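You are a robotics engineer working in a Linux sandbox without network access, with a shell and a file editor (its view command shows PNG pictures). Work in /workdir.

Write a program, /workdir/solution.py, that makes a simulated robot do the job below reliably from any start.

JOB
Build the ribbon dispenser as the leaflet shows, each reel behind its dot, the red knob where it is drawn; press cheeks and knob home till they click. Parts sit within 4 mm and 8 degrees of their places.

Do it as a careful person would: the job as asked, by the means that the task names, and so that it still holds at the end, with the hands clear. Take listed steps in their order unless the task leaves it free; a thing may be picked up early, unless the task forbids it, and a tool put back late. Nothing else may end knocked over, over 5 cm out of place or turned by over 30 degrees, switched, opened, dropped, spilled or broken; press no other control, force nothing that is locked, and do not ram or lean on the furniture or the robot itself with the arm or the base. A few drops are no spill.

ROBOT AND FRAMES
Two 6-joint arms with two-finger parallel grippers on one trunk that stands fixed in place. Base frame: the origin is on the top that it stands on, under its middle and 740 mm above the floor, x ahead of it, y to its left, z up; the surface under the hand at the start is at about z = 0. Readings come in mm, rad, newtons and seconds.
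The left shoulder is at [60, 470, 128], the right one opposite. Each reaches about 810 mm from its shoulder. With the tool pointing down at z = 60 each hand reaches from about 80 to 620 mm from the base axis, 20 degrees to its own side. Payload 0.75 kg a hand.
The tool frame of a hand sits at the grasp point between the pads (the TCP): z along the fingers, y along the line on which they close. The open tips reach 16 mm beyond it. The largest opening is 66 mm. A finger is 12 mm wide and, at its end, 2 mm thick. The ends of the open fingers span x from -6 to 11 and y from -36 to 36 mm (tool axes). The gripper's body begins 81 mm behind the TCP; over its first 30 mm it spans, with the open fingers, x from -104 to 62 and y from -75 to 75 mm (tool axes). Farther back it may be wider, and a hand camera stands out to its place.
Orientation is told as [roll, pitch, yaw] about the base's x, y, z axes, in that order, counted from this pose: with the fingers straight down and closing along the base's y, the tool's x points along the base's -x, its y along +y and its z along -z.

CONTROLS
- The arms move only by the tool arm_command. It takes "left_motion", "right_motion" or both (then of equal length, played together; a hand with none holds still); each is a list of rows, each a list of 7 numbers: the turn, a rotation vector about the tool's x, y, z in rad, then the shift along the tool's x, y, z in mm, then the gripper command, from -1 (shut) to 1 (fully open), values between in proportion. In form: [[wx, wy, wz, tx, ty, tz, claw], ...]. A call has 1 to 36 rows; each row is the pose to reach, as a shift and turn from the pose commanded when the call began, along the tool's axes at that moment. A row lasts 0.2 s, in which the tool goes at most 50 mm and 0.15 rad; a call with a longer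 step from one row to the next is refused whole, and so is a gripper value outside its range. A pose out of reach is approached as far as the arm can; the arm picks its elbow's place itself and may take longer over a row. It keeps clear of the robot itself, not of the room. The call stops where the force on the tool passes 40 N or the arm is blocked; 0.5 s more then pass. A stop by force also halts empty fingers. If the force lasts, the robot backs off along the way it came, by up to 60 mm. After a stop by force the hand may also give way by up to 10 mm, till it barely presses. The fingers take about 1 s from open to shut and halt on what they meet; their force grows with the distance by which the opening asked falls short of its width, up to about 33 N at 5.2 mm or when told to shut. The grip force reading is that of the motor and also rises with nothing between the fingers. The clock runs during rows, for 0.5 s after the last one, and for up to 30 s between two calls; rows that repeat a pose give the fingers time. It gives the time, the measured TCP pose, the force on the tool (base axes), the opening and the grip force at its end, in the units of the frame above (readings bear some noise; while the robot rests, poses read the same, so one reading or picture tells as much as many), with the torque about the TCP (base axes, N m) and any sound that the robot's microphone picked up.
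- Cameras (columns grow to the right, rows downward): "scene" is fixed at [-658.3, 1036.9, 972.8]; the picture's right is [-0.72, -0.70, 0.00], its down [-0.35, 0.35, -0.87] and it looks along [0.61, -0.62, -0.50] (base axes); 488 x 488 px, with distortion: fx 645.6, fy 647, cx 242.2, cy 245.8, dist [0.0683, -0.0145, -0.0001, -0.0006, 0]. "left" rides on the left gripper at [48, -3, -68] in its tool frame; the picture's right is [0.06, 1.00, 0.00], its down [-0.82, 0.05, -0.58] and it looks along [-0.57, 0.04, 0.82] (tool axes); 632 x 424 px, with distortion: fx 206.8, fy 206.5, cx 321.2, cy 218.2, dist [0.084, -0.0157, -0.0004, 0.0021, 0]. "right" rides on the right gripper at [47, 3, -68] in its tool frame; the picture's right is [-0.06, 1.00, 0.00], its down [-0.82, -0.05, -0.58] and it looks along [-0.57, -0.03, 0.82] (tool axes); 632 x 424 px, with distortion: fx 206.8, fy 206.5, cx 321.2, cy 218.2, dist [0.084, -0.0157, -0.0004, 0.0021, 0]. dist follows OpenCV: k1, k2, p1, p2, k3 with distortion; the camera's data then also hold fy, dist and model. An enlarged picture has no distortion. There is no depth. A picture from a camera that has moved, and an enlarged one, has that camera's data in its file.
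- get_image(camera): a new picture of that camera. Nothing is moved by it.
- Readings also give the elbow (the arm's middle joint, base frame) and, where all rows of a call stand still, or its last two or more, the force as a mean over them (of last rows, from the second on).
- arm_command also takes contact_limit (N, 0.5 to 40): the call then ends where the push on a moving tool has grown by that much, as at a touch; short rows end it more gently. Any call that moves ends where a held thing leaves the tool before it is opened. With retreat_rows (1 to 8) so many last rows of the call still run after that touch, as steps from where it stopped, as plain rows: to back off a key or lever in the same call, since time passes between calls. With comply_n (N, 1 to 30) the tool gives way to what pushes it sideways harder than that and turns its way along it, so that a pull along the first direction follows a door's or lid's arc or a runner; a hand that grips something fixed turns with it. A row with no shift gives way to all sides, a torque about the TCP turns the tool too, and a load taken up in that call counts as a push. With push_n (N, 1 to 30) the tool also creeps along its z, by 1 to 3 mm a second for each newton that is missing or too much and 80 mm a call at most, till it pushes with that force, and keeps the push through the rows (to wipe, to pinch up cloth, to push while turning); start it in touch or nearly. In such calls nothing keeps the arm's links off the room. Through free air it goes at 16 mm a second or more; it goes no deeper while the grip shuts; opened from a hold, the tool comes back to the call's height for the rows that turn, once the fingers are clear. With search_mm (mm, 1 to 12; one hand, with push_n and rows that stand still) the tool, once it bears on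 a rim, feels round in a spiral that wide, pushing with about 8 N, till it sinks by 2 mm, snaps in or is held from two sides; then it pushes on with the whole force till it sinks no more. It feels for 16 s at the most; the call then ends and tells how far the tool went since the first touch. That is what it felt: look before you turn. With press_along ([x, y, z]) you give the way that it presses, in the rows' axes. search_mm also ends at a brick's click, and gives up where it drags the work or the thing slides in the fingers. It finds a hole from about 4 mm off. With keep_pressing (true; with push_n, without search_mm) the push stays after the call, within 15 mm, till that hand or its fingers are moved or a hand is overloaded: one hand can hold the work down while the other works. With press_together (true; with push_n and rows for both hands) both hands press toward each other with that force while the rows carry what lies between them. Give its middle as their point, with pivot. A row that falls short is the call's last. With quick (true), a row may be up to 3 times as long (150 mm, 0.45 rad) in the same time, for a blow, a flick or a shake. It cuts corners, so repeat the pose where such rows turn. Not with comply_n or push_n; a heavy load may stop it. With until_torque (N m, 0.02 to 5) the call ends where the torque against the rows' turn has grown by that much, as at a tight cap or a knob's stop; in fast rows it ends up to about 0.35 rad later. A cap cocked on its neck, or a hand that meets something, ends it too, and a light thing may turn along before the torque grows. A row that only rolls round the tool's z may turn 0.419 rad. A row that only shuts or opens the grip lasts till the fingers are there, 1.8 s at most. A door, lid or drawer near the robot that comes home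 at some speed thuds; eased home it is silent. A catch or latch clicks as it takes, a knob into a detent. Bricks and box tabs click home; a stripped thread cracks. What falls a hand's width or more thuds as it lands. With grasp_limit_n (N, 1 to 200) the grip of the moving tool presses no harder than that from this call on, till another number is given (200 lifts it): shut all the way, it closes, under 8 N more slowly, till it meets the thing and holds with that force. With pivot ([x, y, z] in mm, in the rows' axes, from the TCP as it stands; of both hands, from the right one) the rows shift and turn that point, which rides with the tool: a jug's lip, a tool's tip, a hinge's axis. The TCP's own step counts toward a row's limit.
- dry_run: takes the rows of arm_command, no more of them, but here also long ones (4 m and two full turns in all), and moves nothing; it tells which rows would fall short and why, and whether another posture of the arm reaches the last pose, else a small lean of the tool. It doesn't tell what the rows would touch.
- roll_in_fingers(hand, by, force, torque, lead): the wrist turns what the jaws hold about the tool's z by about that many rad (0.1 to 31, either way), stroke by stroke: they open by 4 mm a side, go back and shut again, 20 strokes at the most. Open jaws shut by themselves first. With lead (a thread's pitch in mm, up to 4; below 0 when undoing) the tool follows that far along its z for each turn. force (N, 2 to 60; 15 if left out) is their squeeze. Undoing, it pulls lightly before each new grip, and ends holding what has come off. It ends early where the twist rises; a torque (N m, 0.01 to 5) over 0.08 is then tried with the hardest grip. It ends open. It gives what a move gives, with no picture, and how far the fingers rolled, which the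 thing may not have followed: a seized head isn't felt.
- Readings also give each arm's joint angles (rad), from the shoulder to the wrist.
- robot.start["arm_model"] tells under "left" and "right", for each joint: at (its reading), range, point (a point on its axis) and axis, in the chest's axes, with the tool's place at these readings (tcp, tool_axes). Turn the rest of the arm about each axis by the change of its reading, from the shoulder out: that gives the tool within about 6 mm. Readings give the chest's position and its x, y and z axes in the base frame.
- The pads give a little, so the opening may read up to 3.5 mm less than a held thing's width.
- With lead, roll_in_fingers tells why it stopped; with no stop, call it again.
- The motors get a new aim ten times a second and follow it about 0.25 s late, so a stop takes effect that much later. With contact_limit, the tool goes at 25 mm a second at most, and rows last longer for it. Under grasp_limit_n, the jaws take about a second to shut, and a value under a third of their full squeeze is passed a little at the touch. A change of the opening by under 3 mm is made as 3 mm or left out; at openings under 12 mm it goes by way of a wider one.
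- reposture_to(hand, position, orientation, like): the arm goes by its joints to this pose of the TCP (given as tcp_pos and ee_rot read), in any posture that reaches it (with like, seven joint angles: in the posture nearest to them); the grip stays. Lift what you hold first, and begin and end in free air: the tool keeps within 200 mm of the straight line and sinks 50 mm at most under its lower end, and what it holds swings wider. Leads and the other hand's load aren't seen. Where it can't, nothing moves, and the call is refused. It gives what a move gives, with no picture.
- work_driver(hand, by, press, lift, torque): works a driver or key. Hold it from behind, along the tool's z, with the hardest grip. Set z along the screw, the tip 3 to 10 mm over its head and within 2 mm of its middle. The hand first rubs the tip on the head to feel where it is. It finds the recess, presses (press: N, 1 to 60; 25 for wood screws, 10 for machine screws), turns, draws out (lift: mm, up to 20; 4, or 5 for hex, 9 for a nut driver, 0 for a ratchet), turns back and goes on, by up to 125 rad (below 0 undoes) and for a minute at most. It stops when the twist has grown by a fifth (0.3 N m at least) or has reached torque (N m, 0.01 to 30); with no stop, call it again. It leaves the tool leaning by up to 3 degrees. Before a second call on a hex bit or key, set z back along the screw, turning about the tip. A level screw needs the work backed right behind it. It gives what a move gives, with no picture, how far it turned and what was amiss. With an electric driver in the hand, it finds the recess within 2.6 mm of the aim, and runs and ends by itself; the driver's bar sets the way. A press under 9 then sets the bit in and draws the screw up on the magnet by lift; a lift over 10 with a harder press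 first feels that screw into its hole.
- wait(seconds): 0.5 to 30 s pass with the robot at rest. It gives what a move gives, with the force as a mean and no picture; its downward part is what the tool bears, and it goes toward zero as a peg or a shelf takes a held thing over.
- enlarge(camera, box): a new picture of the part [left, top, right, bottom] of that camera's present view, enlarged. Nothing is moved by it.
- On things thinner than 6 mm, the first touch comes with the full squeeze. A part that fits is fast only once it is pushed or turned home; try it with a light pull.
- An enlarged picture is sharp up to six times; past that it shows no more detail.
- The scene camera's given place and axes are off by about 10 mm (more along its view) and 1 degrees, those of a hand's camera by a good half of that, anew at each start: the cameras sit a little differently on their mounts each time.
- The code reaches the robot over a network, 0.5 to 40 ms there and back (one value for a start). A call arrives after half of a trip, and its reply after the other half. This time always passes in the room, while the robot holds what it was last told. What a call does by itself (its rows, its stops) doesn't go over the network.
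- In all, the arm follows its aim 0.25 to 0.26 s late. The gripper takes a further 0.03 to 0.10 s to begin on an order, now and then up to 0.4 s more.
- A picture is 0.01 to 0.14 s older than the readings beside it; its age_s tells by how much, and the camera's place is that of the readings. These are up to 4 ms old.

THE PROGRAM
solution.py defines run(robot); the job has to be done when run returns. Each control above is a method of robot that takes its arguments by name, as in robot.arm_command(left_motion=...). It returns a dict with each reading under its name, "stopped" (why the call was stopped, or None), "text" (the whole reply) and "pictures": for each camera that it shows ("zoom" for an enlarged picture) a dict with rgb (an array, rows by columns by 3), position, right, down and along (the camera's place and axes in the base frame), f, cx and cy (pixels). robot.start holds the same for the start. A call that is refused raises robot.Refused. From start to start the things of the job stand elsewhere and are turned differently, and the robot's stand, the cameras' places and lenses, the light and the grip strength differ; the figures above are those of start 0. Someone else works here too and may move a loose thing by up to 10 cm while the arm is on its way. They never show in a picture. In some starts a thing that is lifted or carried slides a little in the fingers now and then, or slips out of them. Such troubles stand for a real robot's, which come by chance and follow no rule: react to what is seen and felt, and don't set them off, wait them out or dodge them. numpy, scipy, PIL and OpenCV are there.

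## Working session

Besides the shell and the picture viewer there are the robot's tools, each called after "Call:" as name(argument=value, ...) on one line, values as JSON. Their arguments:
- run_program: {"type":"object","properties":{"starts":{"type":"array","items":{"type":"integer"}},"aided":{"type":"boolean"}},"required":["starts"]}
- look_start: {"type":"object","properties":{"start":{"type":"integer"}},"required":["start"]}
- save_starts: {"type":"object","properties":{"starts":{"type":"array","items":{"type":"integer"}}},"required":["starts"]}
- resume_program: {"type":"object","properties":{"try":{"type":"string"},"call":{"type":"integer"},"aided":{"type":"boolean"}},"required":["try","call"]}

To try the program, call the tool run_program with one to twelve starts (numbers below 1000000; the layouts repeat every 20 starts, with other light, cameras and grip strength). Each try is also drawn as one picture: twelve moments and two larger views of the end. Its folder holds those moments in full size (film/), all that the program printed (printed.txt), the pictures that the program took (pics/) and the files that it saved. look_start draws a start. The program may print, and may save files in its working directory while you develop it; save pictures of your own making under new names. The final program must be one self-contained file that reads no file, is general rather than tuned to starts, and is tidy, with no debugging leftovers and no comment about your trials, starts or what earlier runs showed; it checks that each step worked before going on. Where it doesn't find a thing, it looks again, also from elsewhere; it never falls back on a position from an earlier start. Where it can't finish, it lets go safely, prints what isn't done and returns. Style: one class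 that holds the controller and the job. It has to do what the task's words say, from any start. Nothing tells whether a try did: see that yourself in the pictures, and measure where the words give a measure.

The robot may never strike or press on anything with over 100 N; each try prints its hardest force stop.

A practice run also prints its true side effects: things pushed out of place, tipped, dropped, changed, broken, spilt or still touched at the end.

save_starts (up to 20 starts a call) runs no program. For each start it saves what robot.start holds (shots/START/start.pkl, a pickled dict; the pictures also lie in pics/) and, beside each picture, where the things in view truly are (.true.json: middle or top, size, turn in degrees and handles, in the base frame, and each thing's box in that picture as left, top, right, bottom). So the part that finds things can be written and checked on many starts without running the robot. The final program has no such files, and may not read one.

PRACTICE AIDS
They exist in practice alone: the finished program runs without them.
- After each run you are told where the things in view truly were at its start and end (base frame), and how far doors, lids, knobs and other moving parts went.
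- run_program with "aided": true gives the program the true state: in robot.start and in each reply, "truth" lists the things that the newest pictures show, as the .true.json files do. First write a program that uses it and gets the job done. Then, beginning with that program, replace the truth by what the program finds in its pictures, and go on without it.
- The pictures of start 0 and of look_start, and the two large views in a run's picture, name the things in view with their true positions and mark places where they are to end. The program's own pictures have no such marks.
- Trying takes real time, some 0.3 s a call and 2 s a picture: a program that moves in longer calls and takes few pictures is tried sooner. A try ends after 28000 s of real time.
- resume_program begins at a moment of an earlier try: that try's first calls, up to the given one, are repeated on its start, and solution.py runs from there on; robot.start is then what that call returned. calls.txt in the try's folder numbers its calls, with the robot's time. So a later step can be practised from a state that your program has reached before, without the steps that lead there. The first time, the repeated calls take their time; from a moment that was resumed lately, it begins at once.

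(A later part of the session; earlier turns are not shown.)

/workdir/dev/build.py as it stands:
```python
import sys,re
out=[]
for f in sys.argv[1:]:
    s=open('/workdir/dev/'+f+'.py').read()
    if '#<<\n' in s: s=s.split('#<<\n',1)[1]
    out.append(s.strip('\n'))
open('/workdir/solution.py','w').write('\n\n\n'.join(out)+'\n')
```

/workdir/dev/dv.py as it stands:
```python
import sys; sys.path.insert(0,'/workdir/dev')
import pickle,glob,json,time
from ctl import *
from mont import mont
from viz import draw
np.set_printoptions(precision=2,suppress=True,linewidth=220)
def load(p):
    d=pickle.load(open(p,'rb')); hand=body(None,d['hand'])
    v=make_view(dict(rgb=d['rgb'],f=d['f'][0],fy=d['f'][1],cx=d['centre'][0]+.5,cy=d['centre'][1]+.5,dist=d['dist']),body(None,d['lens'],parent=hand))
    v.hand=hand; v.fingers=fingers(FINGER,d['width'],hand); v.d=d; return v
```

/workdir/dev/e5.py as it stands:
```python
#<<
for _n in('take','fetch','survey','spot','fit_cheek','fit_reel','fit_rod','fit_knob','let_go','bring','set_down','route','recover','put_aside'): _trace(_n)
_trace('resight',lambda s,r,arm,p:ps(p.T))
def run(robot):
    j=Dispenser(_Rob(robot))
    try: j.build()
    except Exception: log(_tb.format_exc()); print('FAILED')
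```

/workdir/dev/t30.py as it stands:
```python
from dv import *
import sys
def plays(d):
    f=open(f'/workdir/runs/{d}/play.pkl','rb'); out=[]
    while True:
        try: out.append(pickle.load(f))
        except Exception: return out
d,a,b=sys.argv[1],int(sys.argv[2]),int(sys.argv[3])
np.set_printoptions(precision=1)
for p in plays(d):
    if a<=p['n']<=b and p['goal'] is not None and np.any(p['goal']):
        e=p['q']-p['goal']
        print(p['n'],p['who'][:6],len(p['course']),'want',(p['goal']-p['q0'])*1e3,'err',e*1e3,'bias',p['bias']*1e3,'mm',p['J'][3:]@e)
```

```bash
cd /workdir/dev && sed -n '/^\[6[6-9]\]\|^\[7[0-8]\]/p' ../runs/023_start48/out.txt | grep '>>' | cut -c1-250; python3 t30.py 023_start48 67 77; sed -n '/^\[13[0-9]\]/,/^\[260\]/p' ../runs/023_start49/out.txt | grep -v '  fit \|^\[[0-9]*\] > \|  !! \|sight_base\|settle' | sed 's/  */ /g; s/\[ /[/g' | cut -c1-150 | head -50
```

```text
67 travel 34 want [-156.1  801.9 -756.5  223.9  302.3 1407.7] err [ -0.   48.2 -82.8   2.1  40.9   3. ] bias [0. 0. 0. 0. 0. 0.] mm [ 1.1 -1.5 -3.6]
69 move 5 want [ 16.6 -37.4  85.5 -38.6 -47.6  -5.8] err [  1.5  41.5 -82.9   5.1  41.9   0.5] bias [0. 0. 0. 0. 0. 0.] mm [ 0.3 -2.8  0.1]
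70 settle 7 want [ -1.5 -41.5  82.9  -5.1 -41.9  -0.5] err [ -1.3  23.8 -32.    3.6   8.7  -0.1] bias [-0.9 -9.   9.  -3.1 -9.  -0.3] mm [ 1.3 -1.3 -4.5]
71 settle 5 want [  1.3 -23.8  32.   -3.6  -8.7   0.1] err [ -0.7   9.1 -11.5   0.8   2.9   0.1] bias [ -0.1 -18.   18.   -5.2 -14.2  -0.3] mm [ 0.7 -0.3 -1.9]
72 settle 4 want [ 0.7 -9.1 11.5 -0.8 -2.9 -0.1] err [ -0.9   9.2 -12.    0.8   3.4  -0.1] bias [  0.3 -23.4  24.9  -5.7 -16.   -0.4] mm [ 0.8 -0.2 -1.8]
74 move 9 want [ 25.3  68.   12.1 -62.6  -2.4  33.4] err [ -3.8 -25.8 -47.8  -9.5  20.5   3.4] bias [  0.3 -23.4  24.9  -5.7 -16.   -0.4] mm [ 7.5 -2.4 27.4]
75 settle 7 want [  3.8  25.8  47.8   9.5 -20.5  -3.4] err [ -3.7 -34.2 -30.9  -9.4   9.2   4.1] bias [  2.6 -14.4  33.9  -0.  -25.   -2.4] mm [ 7.6 -2.4 27.2]
76 settle 7 want [ 3.7 34.2 30.9  9.4 -9.2 -4.1] err [ -3.8 -21.4 -55.9  -9.6  24.2   3.1] bias [  4.8  -5.4  40.    5.6 -30.5  -4.9] mm [ 7.7 -2.5 27.2]
77 settle 7 want [  3.8  21.4  55.9   9.6 -24.2  -3.1] err [ -4.  -34.7 -29.7  -9.3   6.1   1.8] bias [  7.1   3.6  40.   11.4 -39.5  -6.7] mm [ 8.  -2.6 27. ]
[137] >> arm_command {'push_n': 8, 'press_along': [0.6122759383977813, -0.15827992165033528, 0.7746390395929449], 'search_mm': 3} stopped in row 3 (le
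[138] held pink cheek 0.89 [-1.5 0.52 -0.01 0.14 0.54 -1.23]
[139] felt [1.44 -1.29 -0.73 0.64 -0.21 7.86] [0.6 -0.8 -0.2]
[141] held pink cheek 0.92 [-0.31 -2.84 -0.87 -0.82 0.07 0.73]
[145] held pink cheek 0.95 [-0.1 -1.23 0.06 -0.81 0.05 -0.15]
[147] held pink cheek 0.95 [-0.31 5.09 0.48 2.11 0.2 -1.18]
[155] >> arm_command {'push_n': 8, 'press_along': [0.6310529410661935, -0.12883524736127314, 0.7649664467210747], 'search_mm': 3} None the left tool w
[156] held pink cheek 0.92 [0.62 25.88 -0.03 8.31 -0.35 -9.73]
[157] felt [0.81 24.6 1.6 -9.55 -0.44 14.5 ] [2.2 1.9 11.4]
[159] held pink cheek 0.95 [0.5 2.82 -0. 0.34 -0. -0.16]
[163] held pink cheek 0.96 [0.22 0.92 0.21 0.17 -0.06 -0.07]
[165] held pink cheek 0.92 [0.26 0.19 0.13 0.06 -0.07 0.2 ]
[173] >> arm_command {'push_n': 8, 'press_along': [0.9178628297324029, -0.16384247956646134, 0.36150168420788836], 'search_mm': 4} None the left tool 
[174] held pink cheek 0.75 [0.14 24.92 0.19 0.94 0.43 -10.09]
[175] felt [0.53 22.54 -0.6 -8.37 -12.72 12.95] [4.7 -4.5 7. ]
[177] held pink cheek 0.95 [0.28 3.22 -0.71 0.07 -0.66 -2.04]
[181] < open_to left (66.0,) -> 66.0 grip 0.0
[186] spot pink cheek 0.72 (519.2,155.3,2.1) z[-0.56 0.72 0.41] yaw -179.7
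[186] SETBACK the pink cheek is out of reach
[188] STATE ['pink cheek']
[191] spot pink cheek 0.88 (467.3,-2.8,6.3) z[0. -0. 1.] yaw 90.9
[192] spot purple cheek 0.22 (479.4,238.7,10.4) z[0.07 -0.98 -0.2 ] yaw 165.8
[193] spot purple cheek 0.45 (423.7,400.5,-0.1) z[1. -0.03 0.06] yaw 80.5
[194] spot purple cheek 0.31 (538.0,-148.2,25.4) z[0.32 0.77 -0.56] yaw -57.4
[197] spot purple cheek 0.28 (477.8,199.9,-0.5) z[-0.01 0.03 1. ] yaw 150.2
[198] spot purple cheek 0.44 (335.2,232.7,8.1) z[0.04 0.01 1. ] yaw 90.0
[201] spot purple cheek 0.25 (360.0,113.9,38.8) z[-0.17 -0. 0.98] yaw 0.4
[202] spot purple cheek 0.42 (387.2,384.0,19.8) z[-1. -0.03 0.01] yaw 92.2
[203] spot purple cheek 0.29 (475.9,238.3,8.9) z[0.08 -0.99 -0.08] yaw 167.6
[204] spot purple cheek 0.45 (420.1,393.7,8.0) z[0.9 -0.26 0.36] yaw 51.1
[205] spot purple cheek 0.36 (365.6,182.0,6.9) z[-0.02 -0.04 1. ] yaw 12.1
[208] spot purple cheek 0.31 (369.4,91.4,11.4) z[-0.06 0.99 0.15] yaw 172.5
[209] spot purple cheek 0.41 (387.6,364.9,39.9) z[1. -0.03 0.04] yaw 86.6
[210] spot purple cheek 0.42 (464.3,160.2,40.6) z[0.67 0.54 -0.5 ] yaw -121.9
[211] spot purple cheek 0.25 (365.2,182.6,8.0) z[-0.02 0.03 1. ] yaw 3.3
[212] spot purple cheek 0.23 (415.9,-249.1,9.4) z[-0.59 -0.65 0.48] yaw 177.0
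[216] spot purple cheek 0.36 (371.9,91.1,13.7) z[-0.13 0.89 0.45] yaw 149.4
[217] spot purple cheek 0.42 (514.7,158.9,26.7) z[-0.95 0.31 0.11] yaw -125.2
[218] spot purple cheek 0.43 (439.8,-278.4,3.5) z[-0.3 0.7 0.64] yaw 87.9
[219] spot purple cheek 0.31 (385.8,219.4,1.7) z[0.02 -1. -0.04] yaw 33.2
[220] spot purple cheek 0.36 (368.4,-27.3,27.4) z[-0.06 0.03 1. ] yaw -2.4
[224] spot purple cheek 0.28 (396.0,-310.5,17.4) z[-0.07 0.99 0.08] yaw 178.7
[227] spot purple cheek 0.24 (367.5,64.1,15.1) z[-0. 1. -0.04] yaw -176.9
[228] spot purple cheek 0.49 (472.8,146.5,34.7) z[0.15 0.96 -0.22] yaw -23.3
[229] spot purple cheek 0.34 (385.7,150.6,1.2) z[-0.02 1. 0.01] yaw 173.7
[232] spot purple cheek 0.83 (517.2,190.9,3.1) z[-0.72 -0.35 0.6 ] yaw -178.0
[232] plan pink cheek True 0.82 left 50 (489.3,177.7,25.1) z[0.38 0.3 -0.87] yaw 10.7 (226.3,42.0,46.4) z[0.02 -0.42 -0.91] yaw 92.1
[235] SETBACK the pink cheek is not where it was
[236] < open_to left (66.0,) -> 66.0 grip 0.0
[239] STATE ['pink cheek']
```

```bash
cd /workdir/dev && wc -l *.py && cat mk.sh && cat job.py
```

```text
     7 build.py
     8 crop.py
   461 ctl.py
    61 ctl0.py
   399 ctl_v1.py
   461 ctl_v2.py
    85 devtail.py
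    10 dv.py
    28 e1.py
    25 e2.py
    14 e3.py
    15 e4.py
     7 e5.py
    26 e6.py
    49 e7.py
    24 e8.py
    33 e9.py
    12 ed.py
   217 find.py
   320 fit.py
    77 geom.py
    63 grips.py
   599 job.py
   269 job_v1.py
   509 job_v2.py
    94 kin.py
    27 meas.py
    16 mont.py
    36 shapecal.py
    85 shapes.py
     9 sheet.py
    13 t1.py
    54 t10.py
    15 t11.py
     9 t12.py
    14 t13.py
    20 t14.py
    11 t15.py
     9 t16.py
    11 t17.py
     7 t18.py
    23 t19.py
    52 t2.py
     6 t20.py
    11 t21.py
    30 t22.py
    12 t23.py
    14 t24.py
    13 t25.py
    19 t26.py
    17 t27.py
    12 t28.py
    15 t29.py
    10 t3.py
    13 t30.py
    16 t31.py
    22 t32.py
    21 t33.py
    29 t4.py
    12 t5.py
    19 t6.py
    35 t7.py
    47 t8.py
    30 t9.py
    11 viz.py
  4698 total
#!/bin/bash
# mk.sh [statefile] : dev build
cd /workdir/dev
if [ -n "$1" ]; then sed "s#j=Dispenser(_Rob(robot))#j=resumed(robot,'/workdir/runs/$1')#" e5.py > e5r.py; python3 build.py geom kin fit shapes find grips ctl job devtail e5r $2
else python3 build.py geom kin fit shapes find grips ctl job devtail e5; fi
python3 -m pyflakes ../solution.py 2>/dev/null | grep -v 'imported but\|redefinition' | head; python3 -c "import ast;ast.parse(open('../solution.py').read())"
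#<<
    # ------------------------------------------------------------ finding the parts

    def surroundings(self, but=None):
        """The base and all parts whose places are known."""
        return ([body(BASE, self.base)] + self.fitted(self.base, but)
                + [body(part.form, part.T) for part in self.parts if part.T is not None and part is not but])

    def spot(self, arm, parts, thorough):
        """Looks for parts from where the arm is."""
        wide = self.look(arm)
        for part in parts:
            known = self.surroundings()
            if part.form is ROD:
                self.spot_rod(arm, wide, known)
                continue
            for seed in seeds(wide, part, [thing for thing in known if thing.form is CHEEK], self.base, thorough)[:5]:
                if not hidden(seed[None], eye_of(wide), wide.fingers)[0]:
                    view = self.look(arm, seed, 50)
                    thing = locate(view, part, seed, view.fingers + known)
                    if thorough and thing.likeness < 0.75:
                        thing = max(thing, locate(view, part, seed, view.fingers + known, True), key=lambda t: t.likeness)
                    log('spot', part.name, round(thing.likeness, 2), ps(thing.T))
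                    if thing.likeness > 0.6:
                        part.T = thing.T
                        break
        for part in parts:
            if part.T is not None and self.on_seat(part, inv(self.base) @ part.T):
                part.T, part.placed = None, True

    def spot_rod(self, arm, wide, known):
        best = Record(likeness=0.55, T=None)
        view = self.look(arm, at_height(wide, wide.centre + [(-130, -170), (130, 0)], 10), 0)
        guesses = locate_rod(view, self.rod, view.fingers + known, 0)[:3]
        if self.rod.taken:
            guesses += locate_threaded_rod(wide, self.base @ self.rod.seat, wide.fingers + known)
        for guess in guesses:
            near = self.look(arm, apply(guess.T, [(0, 0, -10), (0, 0, 30)]), 25)
            search(near, [guess], guess, grid(None, None, None, (12, 1), (12, 1), None), near.fingers + known, 1.0)
            thing = refine([near, view], self.rod, guess.T, near.fingers + known, 1.5 * DEG, 4.0)
            log('spot rod', round(thing.likeness, 2), ps(thing.T))
            best = max(best, thing, key=lambda t: t.likeness)
        self.rod.T = best.T

    def survey(self, parts):
        """Looks for parts from one lookout after another, the nearest to where they should be first."""
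        near = parts[0].near
        spots = [(arm, np.array([x, arm.side * y, 10.0])) for arm in self.arms
                 for x, y in ((430, 210 - 80 * (arm is self.left)), (300, 60), (400, 40), (280, 250), (400, 380),
                              (170, 180), (250, 450))]
        lookouts = [(arm, target, 0) for arm, target in sorted(spots, key=lambda spot: np.linalg.norm((spot[1] - near)[:2]))]
        thorough = any(part.taken for part in parts)
        if thorough:
            arms = sorted(self.arms, key=lambda arm: -arm.side * near[1])
            lookouts[:0] = [(arm, near * [1, 1, 0], swing) for swing in (0, 70, -70) for arm in arms][self.surveys % 3:][:3]
        for arm, target, swing in lookouts:
            missing = [part for part in parts if part.T is None and not part.placed]
            if not missing:
                return
            for axes in (tool_axes(swing * DEG, -15 * DEG), self.outward(arm, target, swing, 25), self.outward(arm, target, swing)):
                T = self.viewpoint(arm, target, 320, axes)
                if self.strain(arm, T) < np.inf and not arm.held:
                    self.park(self.other(arm))
                    arm.opening = OPEN
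                    self.travel(arm, T)
                    self.surveys += 1
                    self.spot(arm, missing, thorough)
                    break

    def resight(self, arm, part):
        """Looks again at a loose part, which has to be where it was."""
        view = self.look(arm, apply(part.T, part.form.edges[::5, :3]), 14)
        others = view.fingers + self.surroundings(part)
        thing = body(part.form, part.T)
        search(view, [thing], thing, grid(None, None, None, (8, 1), (8, 1), None), others, 1.0)
        thing = refine([view], part, thing.T, others, np.array([1.5, 1.5, 3]) * DEG, (4, 4, 3), (1.2, 0.7, 0.35))
        part.near, part.T = part.T[:3, 3], thing.T if thing.merit > 0.6 else None
        if part.T is None:
            raise Setback('the %s is not where it was' % part.name)

    # ------------------------------------------------------------ planning

    def access(self, arm, part, T, hold, others):
        """The easiest way to have the hand at a hold of a part that is at T: its cost, and the
        part's pose as that hold counts it."""
        outline = np.vstack([finger_points(min(hold.width + 8, OPEN)), HAND_POINTS])
        bottom = apply(T, part.form.edges[:, :3])[:, 2].min()
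        best = Record(cost=np.inf)
        for likeness in likenesses(part.form):
            tool = T @ likeness @ hold.T
            if tool[2, 2] > -0.4:
                continue
            points = apply(tool, outline)
            if points[:, 2].min() < bottom or (points[:, 0] - 0.33 * points[:, 2]).max() > LEAFLET_X:
                continue
            room = min(clearance(points, others), clearance(points[-len(HAND_POINTS):], self.limits))
            if room > 1:
                cost = (self.strain(arm, tool) + 2 * (1 + tool[2, 2]) + max(0.0, 4 - room) / 2
                        + 0.3 * max(0.0, tool[0, 0])
                        + 2 * sum(np.linalg.norm(twist_between(tool, old) * [40, 40, 40, 1, 1, 1]) < 12 for old in part.failed))
                if cost < best.cost:
                    best = Record(cost=cost, T=T @ likeness)
        return best

    def stops(self, part, others):
        """Poses in which a part may be put down, on the free table round the base."""
        y = self.station[1, 3]
        for place in ((322, -40), (322, 40), (240, y + 185), (240, y - 185), (150, y + 140), (150, y - 140)):
            for stance, yaws in stances(part.form)[:2]:
                for yaw in yaws[::3]:
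                    T = flat(*place, 0, yaw) @ frame(apply(stance, part.form.middle) * [-1, -1, 0]) @ stance
                    if clearance(apply(T, part.form.edges[:, :3]), others + self.limits) > 8:
                        yield T

    def route(self, part):
        """The best arm and hold to bring a part to its seat, or else to a stop on the way there."""
        self.survey([part])
        if part.T is None:
            raise Setback('the %s is not to be seen lying loose' % part.name)
        others = self.surroundings(part)

        def open_ways(T, ways):
            found = [Record(arm=w.arm, hold=w.hold, start=w.end, end=self.access(w.arm, part, T, w.hold, others),
                            cost=w.cost) for w in ways]
            for way in found:
                way.cost += way.end.cost
            return sorted([way for way in found if way.cost < np.inf], key=lambda way: way.cost)

        ways = [Record(arm=arm, hold=hold, end=None, cost=hold.cost) for arm in self.arms for hold in grips(part.form)]
        takes, seat = open_ways(part.T, ways), self.base @ part.seat
        plans = [Record(final=True, **vars(way)) for way in open_ways(seat, takes)[:1]]
        if takes and not (plans and plans[0].cost < 7):
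            fits = open_ways(seat, ways)
            for stop in self.stops(part, others):
                for way in open_ways(stop, takes)[:1]:
                    way.cost += 3 + min([onward.cost for onward in open_ways(stop, fits)] + [30])
                    plans.append(Record(final=False, **vars(way)))
        if not plans:
            part.near, part.T = part.T[:3, 3], None
            raise Setback('the %s is out of reach' % part.name)
        return min(plans, key=lambda plan: plan.cost)

    # ------------------------------------------------------------ taking and holding

    def backed(self, T, distance):
        return T @ frame((0, 0, -distance))

    def take(self, part, plan, lift=25.0):
        """Takes a part and lifts it clear."""
        arm, hold, part.T = plan.arm, plan.hold, plan.start.T
        part.failed.append(part.T @ hold.T)
        self.park(self.other(arm))
        arm.opening = OPEN
        self.travel(arm, self.backed(part.T @ hold.T, 75))
        self.resight(arm, part)
        arm.opening = min(hold.width + 18, OPEN)
        self.move(arm, self.backed(part.T @ hold.T, 40))
        self.settle(arm, self.backed(part.T @ hold.T, 40), 1.5, 3)
        self.resight(arm, part)
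        part.taken = True
        if not self.move(arm, part.T @ hold.T, step=10):
            raise Setback('the fingers were stopped on their way to the %s' % part.name)
        self.settle(arm, part.T @ hold.T, 1.0, 3)
        slide = twist_between(inv(hold.T), inv(self.hand(arm)) @ part.T) * [0, 1, 0, 1, 0, 1]
        self.open_to(arm, 0)
        arm.held, part.T = Record(part=part, hold=hold, T=nudged(inv(hold.T), slide), setbacks=0), None
        self.check_grip(arm)
        if lift:
            self.move(arm, shifted(self.hand(arm), lift * EZ), step=10)
        self.check_held(arm)
        part.failed.pop()

    def gripping(self, arm):
        return -4.5 < arm.width - arm.held.hold.width < 2.5

    def check_grip(self, arm):
        if not self.gripping(arm):
            raise Setback('the %s is not in the fingers' % arm.held.part.name)

    def check_held(self, arm):
        """Sees how the part sits in the fingers."""
        self.check_grip(arm)
        part = arm.held.part
        view = self.look(arm, apply(self.hand(arm) @ arm.held.T, part.form.edges[::5, :3]), 12)
        others = view.fingers + self.surroundings(part)
        spread = (np.array([1, 2, 1]) * DEG, (2, 1, 2), (1.0, 0.5, 0.25), view.hand)
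        thing = refine([view], part, arm.held.T, others, *spread)
        if thing.merit < 0.8:
            pad = body(None, np.eye(4), parent=body(None, frame(PAD_X * EX), parent=view.hand))
            slid = body(part.form, frame(-PAD_X * EX) @ arm.held.T, parent=pad)
            search(view, [slid], pad, grid(None, (21 * DEG, 1.5 * DEG), None, (10, 1), None, (12, 1)), others, 1.0)
            slid = refine([view], part, inv(view.hand.T) @ world(slid), others, *spread)
            thing = slid if slid.merit > thing.merit + 0.12 else thing
        log('held', part.name, round(thing.merit, 2), tw(arm.held.T, thing.T))
        if thing.merit > 0.55:
            arm.held.T = thing.T
        if np.linalg.norm(turn_of(arm.held.T @ arm.held.hold.T)) > 8 * DEG:
            arm.held.hold = Record(T=inv(arm.held.T), width=arm.held.hold.width)

    def let_go(self, arm, room=8.0):
        """Opens the fingers by so much and backs off. Returns where the part was left."""
        T = self.hand(arm) @ arm.held.T
        self.open_to(arm, min(arm.held.hold.width + room, OPEN))
        arm.held = None
        self.back_off(arm)
        return T

    def back_off(self, arm, distance=60.0):
        if arm.adrift:
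            self.retreat(arm, -distance * self.hand(arm)[:3, 2])
        else:
            self.move(arm, self.backed(self.hand(arm), distance))

    def set_down(self, arm, T):
        part = arm.held.part
        self.travel(arm, shifted(T @ inv(arm.held.T), 25 * EZ))
        self.check_held(arm)
        tool = T @ inv(arm.held.T)
        self.settle(arm, shifted(tool, 10 * EZ), 1.5, 4)
        self.move(arm, shifted(tool, -1.0 * EZ), step=4)
        self.let_go(arm, 16)
        part.T = T

    def holding(self, arm, T):
        """The tool's pose with its part at T in the base's frame."""
        return self.base @ T @ inv(arm.held.T)

    def held_at(self, arm):
        """The held part's pose in the base's frame."""
        return inv(self.base) @ self.hand(arm) @ arm.held.T

    def see_base(self, arm):
        if not self.sight_base(arm) and not self.sight_base(arm, wide=True):
            raise Setback('the base is not where it was')

    def bring(self, arm, T, within=1.0):
        """Brings the held part to a pose in the base's frame, by a fresh look at both."""
        self.move(arm, self.holding(arm, T), step=12)
        self.check_held(arm)
        self.sight_base(arm)
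        self.settle(arm, self.holding(arm, T), within)

    def put_aside(self, arm):
        """Puts down what the hand holds."""
        part, hold = arm.held.part, arm.held.hold
        others = self.surroundings(part)
        end = min([self.access(arm, part, shifted(T, 3 * EZ), hold, others) for T in self.stops(part, others)]
                  + [Record(cost=np.inf)], key=lambda way: way.cost)
        if end.cost < np.inf:
            self.set_down(arm, end.T)
        else:
            self.travel(arm, frame((240, self.station[1, 3] + 190 * arm.side, 90), self.hand(arm)[:3, :3]))
            T = self.hand(arm) @ arm.held.T
            points = np.vstack([apply(T, part.form.edges[:, :3]), apply(self.hand(arm), finger_points(OPEN))])
            self.move(arm, shifted(self.hand(arm), (3 - points[:, 2].min()) * EZ), step=8)
            part.near = self.let_go(arm, 20)[:3, 3]

    def fetch(self, part, offset):
        """Takes a part and carries it near its seat. Returns the arm and the seat as its hold counts it."""
        for _ in range(4):
            arm = next((arm for arm in self.arms if arm.held and arm.held.part is part), None)
            if arm:
                end = self.access(arm, part, self.base @ part.seat, arm.held.hold, self.surroundings(part))
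< truncated lines 337-367 >
...          return True
        return False

    def confirm(self, arm, part):
        self.sight_base(arm)
        if not self.seated(self.look(arm, apply(self.base @ part.seat, part.form.edges[::5, :3]), 14), part):
            raise Setback('the %s is not seen on its seat' % part.name)

    def inspect(self):
        """Looks over the parts on the base. Those that are not on their seats are to be fitted again."""
        doubtful = [part for part in self.parts if part.placed]
        middle = self.base[:3, 3] + 40 * EZ
        for swing, pitch in ((0, 25), (40, 15), (-40, 15)):
            for arm in self.arms:
                T = self.viewpoint(arm, middle, 260, self.outward(arm, middle, swing, pitch))
                if doubtful and not arm.held and self.strain(arm, T) < np.inf:
                    self.park(self.other(arm))
                    self.travel(arm, T)
                    self.see_base(arm)
                    view = self.look(arm, apply(self.base, [(x, y, 40) for x in (-125, 125) for y in (-25, 30)]), 20)
                    doubtful = [part for part in doubtful if not self.seated(view, part)]
        for part in doubtful:
            part.placed, part.near = False, apply(self.base @ part.seat, part.form.middle)

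    # ------------------------------------------------------------ cheeks and reels

    def feel_in(self, arm, seat, spiral):
        """Presses the held part down till it finds its opening. Returns whether it is well inside."""
        self.base_touched()
        self.play(self.still(arm, 3), push_n=8, press_along=self.along(arm, -unit(self.give(arm, EZ))), search_mm=spiral)
        self.check_held(arm)
        self.sight_base(arm)
        miss = twist_between(seat, self.held_at(arm))
        log('felt', tw(seat, self.held_at(arm)), arm.force)
        depth = 7.5 if arm.held.part.form is CHEEK else 5.0
        return miss[5] < depth and np.hypot(*miss[3:5]) < 4 and abs(miss[1]) < 8 * DEG

    def fit_cheek(self, part):
        loose = [cheek for cheek in self.cheeks if not cheek.placed]
        if not any(arm.held for arm in self.arms):
            self.survey(loose)
            for cheek, T in zip(loose, sorted([c.T for c in loose], key=lambda T: np.inf if T is None else -T[1, 3])):
                cheek.T = T
        clicks = self.clicks
        for spiral in (3, 3, 4, 5):
            arm, seat = self.fetch(part, 50 * EZ)
            self.bring(arm, shifted(seat, (DECK - SLOT_FLOOR + 2) * EZ))
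            if self.feel_in(arm, seat, spiral) or self.clicks > clicks:
                break
            self.retreat(arm, 35 * EZ)
            self.check_held(arm)
        else:
            raise Setback('the %s does not go into its slot' % part.name)
        self.let_go(arm, 30)
        part.placed, part.unclicked = True, self.clicks == clicks
        self.confirm(arm, part)

    def press_cheek(self, part):
        ways = [(arm, self.base @ part.seat @ frame((0, 0, 61 + 16), tool_axes(yaw)) @ frame((-PAD_X, 0, 0)))
                for arm in self.arms for yaw in (0, np.pi)]
        arm, home = min(ways, key=lambda way: self.strain(*way) + abs(posture_for(way[0].true, way[1])[0][5]) / 10)
        home = inv(self.base) @ home
        self.park(self.other(arm))
        arm.opening = OPEN
        self.travel(arm, self.base @ shifted(home, 50 * EZ))
        self.confirm(arm, part)
        arm.opening = 12
        self.move(arm, self.base @ shifted(home, 10 * EZ))
        self.settle(arm, self.base @ shifted(home, 10 * EZ))
        clicks = self.clicks
        self.base_touched()
        self.move(arm, self.base @ shifted(home, 2 * EZ), step=3)
        for force in range(5, 70, 5):
            went = self.lean((arm, self.base @ shifted(home, 2 * EZ), -force * EZ))
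            miss = twist_between(home, inv(self.base) @ self.hand(arm))
            log('thumb', arm.name, force, tw(home, inv(self.base) @ self.hand(arm)), arm.force)
            part.unclicked = self.clicks == clicks and not (arm.force[2] > 30 and abs(miss[5]) < 1)
            if not part.unclicked or not went or miss[5] < -6 or np.hypot(*miss[3:5]) > 8:
                break
        if arm.adrift:
            self.retreat(arm, 30 * EZ)
        self.move(arm, self.base @ shifted(home, 15 * EZ))
        arm.opening = OPEN
        self.move(arm, self.base @ shifted(home, 50 * EZ))
        self.confirm(arm, part)
        if part.unclicked:
            raise Setback('the %s has not clicked' % part.name)

    def fit_reel(self, part):
        arm, seat = self.fetch(part, 50 * EZ)
        self.bring(arm, shifted(seat, 14 * EZ), 1.5)
        self.base_touched()
        self.creep(arm, self.holding(arm, shifted(seat, 10 * EZ)))
        self.move(arm, self.holding(arm, shifted(seat, -1.5 * EZ)), step=4)
        log('after', tw(seat, self.held_at(arm)), arm.force)
        if self.held_at(arm)[2, 3] - seat[2, 3] > 4.5:
            for spiral in (3, 4, 5):
                self.retreat(arm, 20 * EZ)
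                self.bring(arm, shifted(seat, 10 * EZ))
                if self.feel_in(arm, seat, spiral):
                    break
            else:
                raise Setback('the %s does not go into its pocket' % part.name)
        self.let_go(arm)
        part.placed = True
        self.confirm(arm, part)

    # ------------------------------------------------------------ rod and knob

    def stand_by(self, arm):
        """Puts a hand beside the base, where its camera looks between the reels at the purple end."""
        ways = [self.base @ frame((x, side * 72, 55), tool_axes(side * -90 * DEG, lean * DEG))
                for side in (-1, 1) for x in (55, 80) for lean in (0, 12)]
        arm.opening = OPEN
        self.travel(arm, min(ways, key=lambda T: self.strain(arm, T) + 0.5 * (1 + T[2, 2])))

    def watch(self, arm, guess, first=False):
        """The base's pose, from a hand that stands by."""
        view = self.look(arm, apply(guess, [(x, y, z) for x in (-10, 125) for y, z in ((-48, 20), (3, 65))]), 0)
        base = body(BASE, np.eye(4), np.array([0.4 * first, 0.4 * first, 1.5]) * DEG, (4, 4, 1.5 * first), body(None, guess))
        things = [base] + [body(part.form, part.seat, parent=base) for part in self.cheeks[1:] + self.reels[2:]]
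        search(view, things, base, grid(None, None, None, (18, 1), (4, 1), None), view.fingers, 1.0)
        fit([view], things, view.fingers, (1.5, 0.7, 0.35))
        return world(base)

    def threaded(self, T):
        """How far a rod at T reaches past the outer face of the pink cheek."""
        tip = apply(inv(self.base @ self.rod.seat) @ T, ROD_LENGTH * EZ)
        return tip[2] if np.hypot(*tip[:2]) < 8 and tip[2] < ROD_LENGTH + 5 else -np.inf

    def fit_rod(self, part):
        if not any(arm.held for arm in self.arms):
            self.survey([part])
        if part.T is not None and self.threaded(part.T) > 0:
            plan = self.route(part)
            self.take(part, plan, 0)
            arm, seat = plan.arm, inv(self.base) @ plan.end.T
            self.stand_by(self.other(arm))
        else:
            arm, seat = self.fetch(part, -(ROD_LENGTH + 22) * EX + 15 * EZ)
            self.stand_by(self.other(arm))
            self.bring(arm, shifted(seat, -(ROD_LENGTH + 16) * EX))
        self.thread(arm, seat)
        self.let_go(arm, 20)
        part.placed = True
        self.confirm(arm, part)

    def thread(self, arm, seat):
        """Feeds the rod in step by step. Where it takes the base along, it is drawn back and aimed anew."""
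        helper = self.other(arm)
        seen = self.watch(helper, self.base, True)
        self.base_touched()
        out, aside = (seat - self.held_at(arm))[0, 3], np.zeros(3)
        asides = [np.array([0, y, z]) for y, z in ((0, 2.5), (0, -2.5), (2.5, 0), (-2.5, 0), (0, 5), (0, -5))]
        while out > 0:
            out = max(0, out - (8 if out > ROD_LENGTH - 4 or 12 < out < 46 else 16))
            went = self.creep(arm, self.holding(arm, self.fed(seat, out, aside)))
            log('rod', round(out), tw(shifted(seat, -out * EX), self.held_at(arm)), arm.force)
            before, seen = seen, self.watch(helper, seen)
            moved = inv(before) @ seen
            self.base = self.base @ flat(*moved[:2, 3], 0, heading(moved[:3, 0]))
            self.check_held(arm)
            if out > 3 and (moved[0, 3] > 2.5 or not went):
                log('JAM', tw(np.eye(4), moved))
                if not asides:
                    raise Setback('the rod does not go through')
                out = (seat - self.held_at(arm))[0, 3] + 10
                self.creep(arm, self.holding(arm, self.fed(seat, out, aside)))
                aside = asides.pop(0)
                self.settle(arm, self.holding(arm, self.fed(seat, out, aside)), 1.2, 3)

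    def fed(self, seat, out, aside):
        """The rod's pose so far out from its seat, with its tip aimed aside."""
        T, inside = shifted(seat, -out * EX), ROD_LENGTH - out
        if inside < 20:
            return shifted(T, aside)
        hole = frame(seat[:3, 3] + 5 * EX)
        return hole @ frame(axes=turn(np.cross(EX, aside) / max(inside, 60))) @ inv(hole) @ T

    def backing(self, side, x):
        """The tool's pose, in the base's frame, with the back of its shut fingers flat against an end
        of the rod; side is 1 for the knob's end."""
        axes = tool_axes(np.pi * (side > 0), -20 * DEG)
        return frame(np.array([x, MIDLINE, SLOT_FLOOR + HOLE_HEIGHT - 10]) - axes @ [-1.2, 0, 16], axes)

    def fit_knob(self, part):
        arm, seat = self.fetch(part, 35 * EX + 15 * EZ)
        helper, stay = self.other(arm), self.backing(-1, -SLOT_X - 5 - HEAD_LENGTH)
        helper.opening = OPEN
        self.travel(helper, self.base @ shifted(stay, [-20, 0, 40]))
        self.confirm(helper, self.rod)
        helper.opening = 0
        self.move(helper, self.base @ shifted(stay, -8 * EX))
        self.settle(helper, self.base @ shifted(stay, -8 * EX))
        self.move(helper, self.base @ stay, step=3)
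        seat, clicks = shifted(seat, -0.8 * EZ), self.clicks
        self.bring(arm, shifted(seat, 19 * EX), 0.8)
        self.base_touched()
        self.move(arm, self.holding(arm, shifted(seat, 5 * EX)), step=3)
        way = self.base[:3, 0]
        for force in range(4, 46, 4):
            went = self.lean((arm, self.holding(arm, shifted(seat, 3 * EX)), -force * way), (helper, self.base @ stay, force * way))
            miss = twist_between(seat, self.held_at(arm))
            log('knob', force, tw(seat, self.held_at(arm)), arm.force, tw(stay, inv(self.base) @ self.hand(helper)), helper.force)
            if self.clicks > clicks or not went or np.linalg.norm(miss[3:]) > 10:
                break
        part.unclicked = self.clicks == clicks
        self.lean((arm, self.hand(arm), 0 * way), (helper, self.hand(helper), 0 * way))
        self.move(helper, shifted(self.hand(helper), -10 * way))
        if part.unclicked:
            self.move(arm, shifted(self.hand(arm), 30 * way), step=8)
            raise Setback('the knob has not clicked')
        self.let_go(arm, 16)
        self.back_off(helper)
        part.placed = True
        self.inspect()

    # ------------------------------------------------------------ the whole job

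    def choose_station(self):
        """Picks the place to build in, between the rack and the board, and marks what the hands keep off."""
        self.survey(self.reels)
        rack = np.clip(np.median([reel.T[1, 3] for reel in self.reels if reel.T is not None] or [-290]), -300, -130)
        self.station = flat(240, 0.6 * rack + 84, 0, -90 * DEG)
        self.limits = [body(Record(solids=[solid]), np.eye(4)) for solid in
                       (block(350, 520, -500, 500, -9, 26), block(190, 520, rack + 595, 900, -9, 118))]

    def get_clear(self, arm):
        """Takes a hand away from the work, with what it still holds."""
        if arm.held and not self.gripping(arm):
            arm.held.part.near, arm.held = self.hand(arm)[:3, 3], None
        if arm.held and arm.held.part is self.rod and self.threaded(self.hand(arm) @ arm.held.T) > 0:
            for out in np.arange((self.rod.seat - self.held_at(arm))[0, 3] + 20, ROD_LENGTH + 40, 20):
                seat = frame(self.rod.seat[:3, 3], axes_with_z(EX, self.held_at(arm)[:3, 0]))
                self.creep(arm, self.holding(arm, shifted(seat, -out * EX)))
        if self.hand(arm)[2, 3] < 100:
            if arm.held:
                self.retreat(arm, 50 * EZ)
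            else:
                self.open_to(arm, min(arm.width + 12, OPEN))
                self.back_off(arm)
        if not arm.held and arm.opening < OPEN:
            self.open_to(arm, OPEN)

    def recover(self):
        """Gets both hands clear after a setback, and finds out how things stand."""
        for arm in self.arms:
            self.get_clear(arm)
        for part in self.parts:
            if part.T is not None:
                part.near, part.T = part.T[:3, 3], None
        if self.base is not None:
            self.base_touched()
            self.find_base()
        for arm in self.arms:
            if arm.held:
                arm.held.setbacks += 1
                if arm.held.setbacks > 1:
                    self.put_aside(arm)
        if self.station is not None:
            self.inspect()

    def undone(self):
        return [part for part in self.parts if part.unclicked or not part.placed]

    def next_step(self):
        """Does the next thing that the job needs."""
        if self.station is None:
            self.get_ready()
            self.choose_station()
        if self.off_station() > (40 if self.cheeks[0].placed else 20):
            for arm in self.arms:
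                if arm.held:
                    self.put_aside(arm)
            self.shift_base()
        for arm in self.arms:
            if self.views_of_base(arm) < 6:
                self.learn_arm(arm)
        part = self.undone()[0]
        for arm in self.arms:
            if arm.held and arm.held.part is not part:
                self.put_aside(arm)
        if part.form is CHEEK:
            self.press_cheek(part) if part.placed else self.fit_cheek(part)
        elif part.form is REEL:
            self.fit_reel(part)
        else:
            self.fit_rod(part) if part.form is ROD else self.fit_knob(part)

    def build(self):
        setbacks, shaken = 0, False
        for _ in range(40):
            try:
                if shaken:
                    self.recover()
                shaken = False
                if not self.undone() or setbacks > 5:
                    break
                self.next_step()
            except Setback as setback:
                print('Setback: %s.' % setback)
                log('SETBACK', setback)
                setbacks, shaken = setbacks + 1, True
        for arm in self.arms:
            self.park(arm)
        print('Not done:', [part.name for part in self.undone()])
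```

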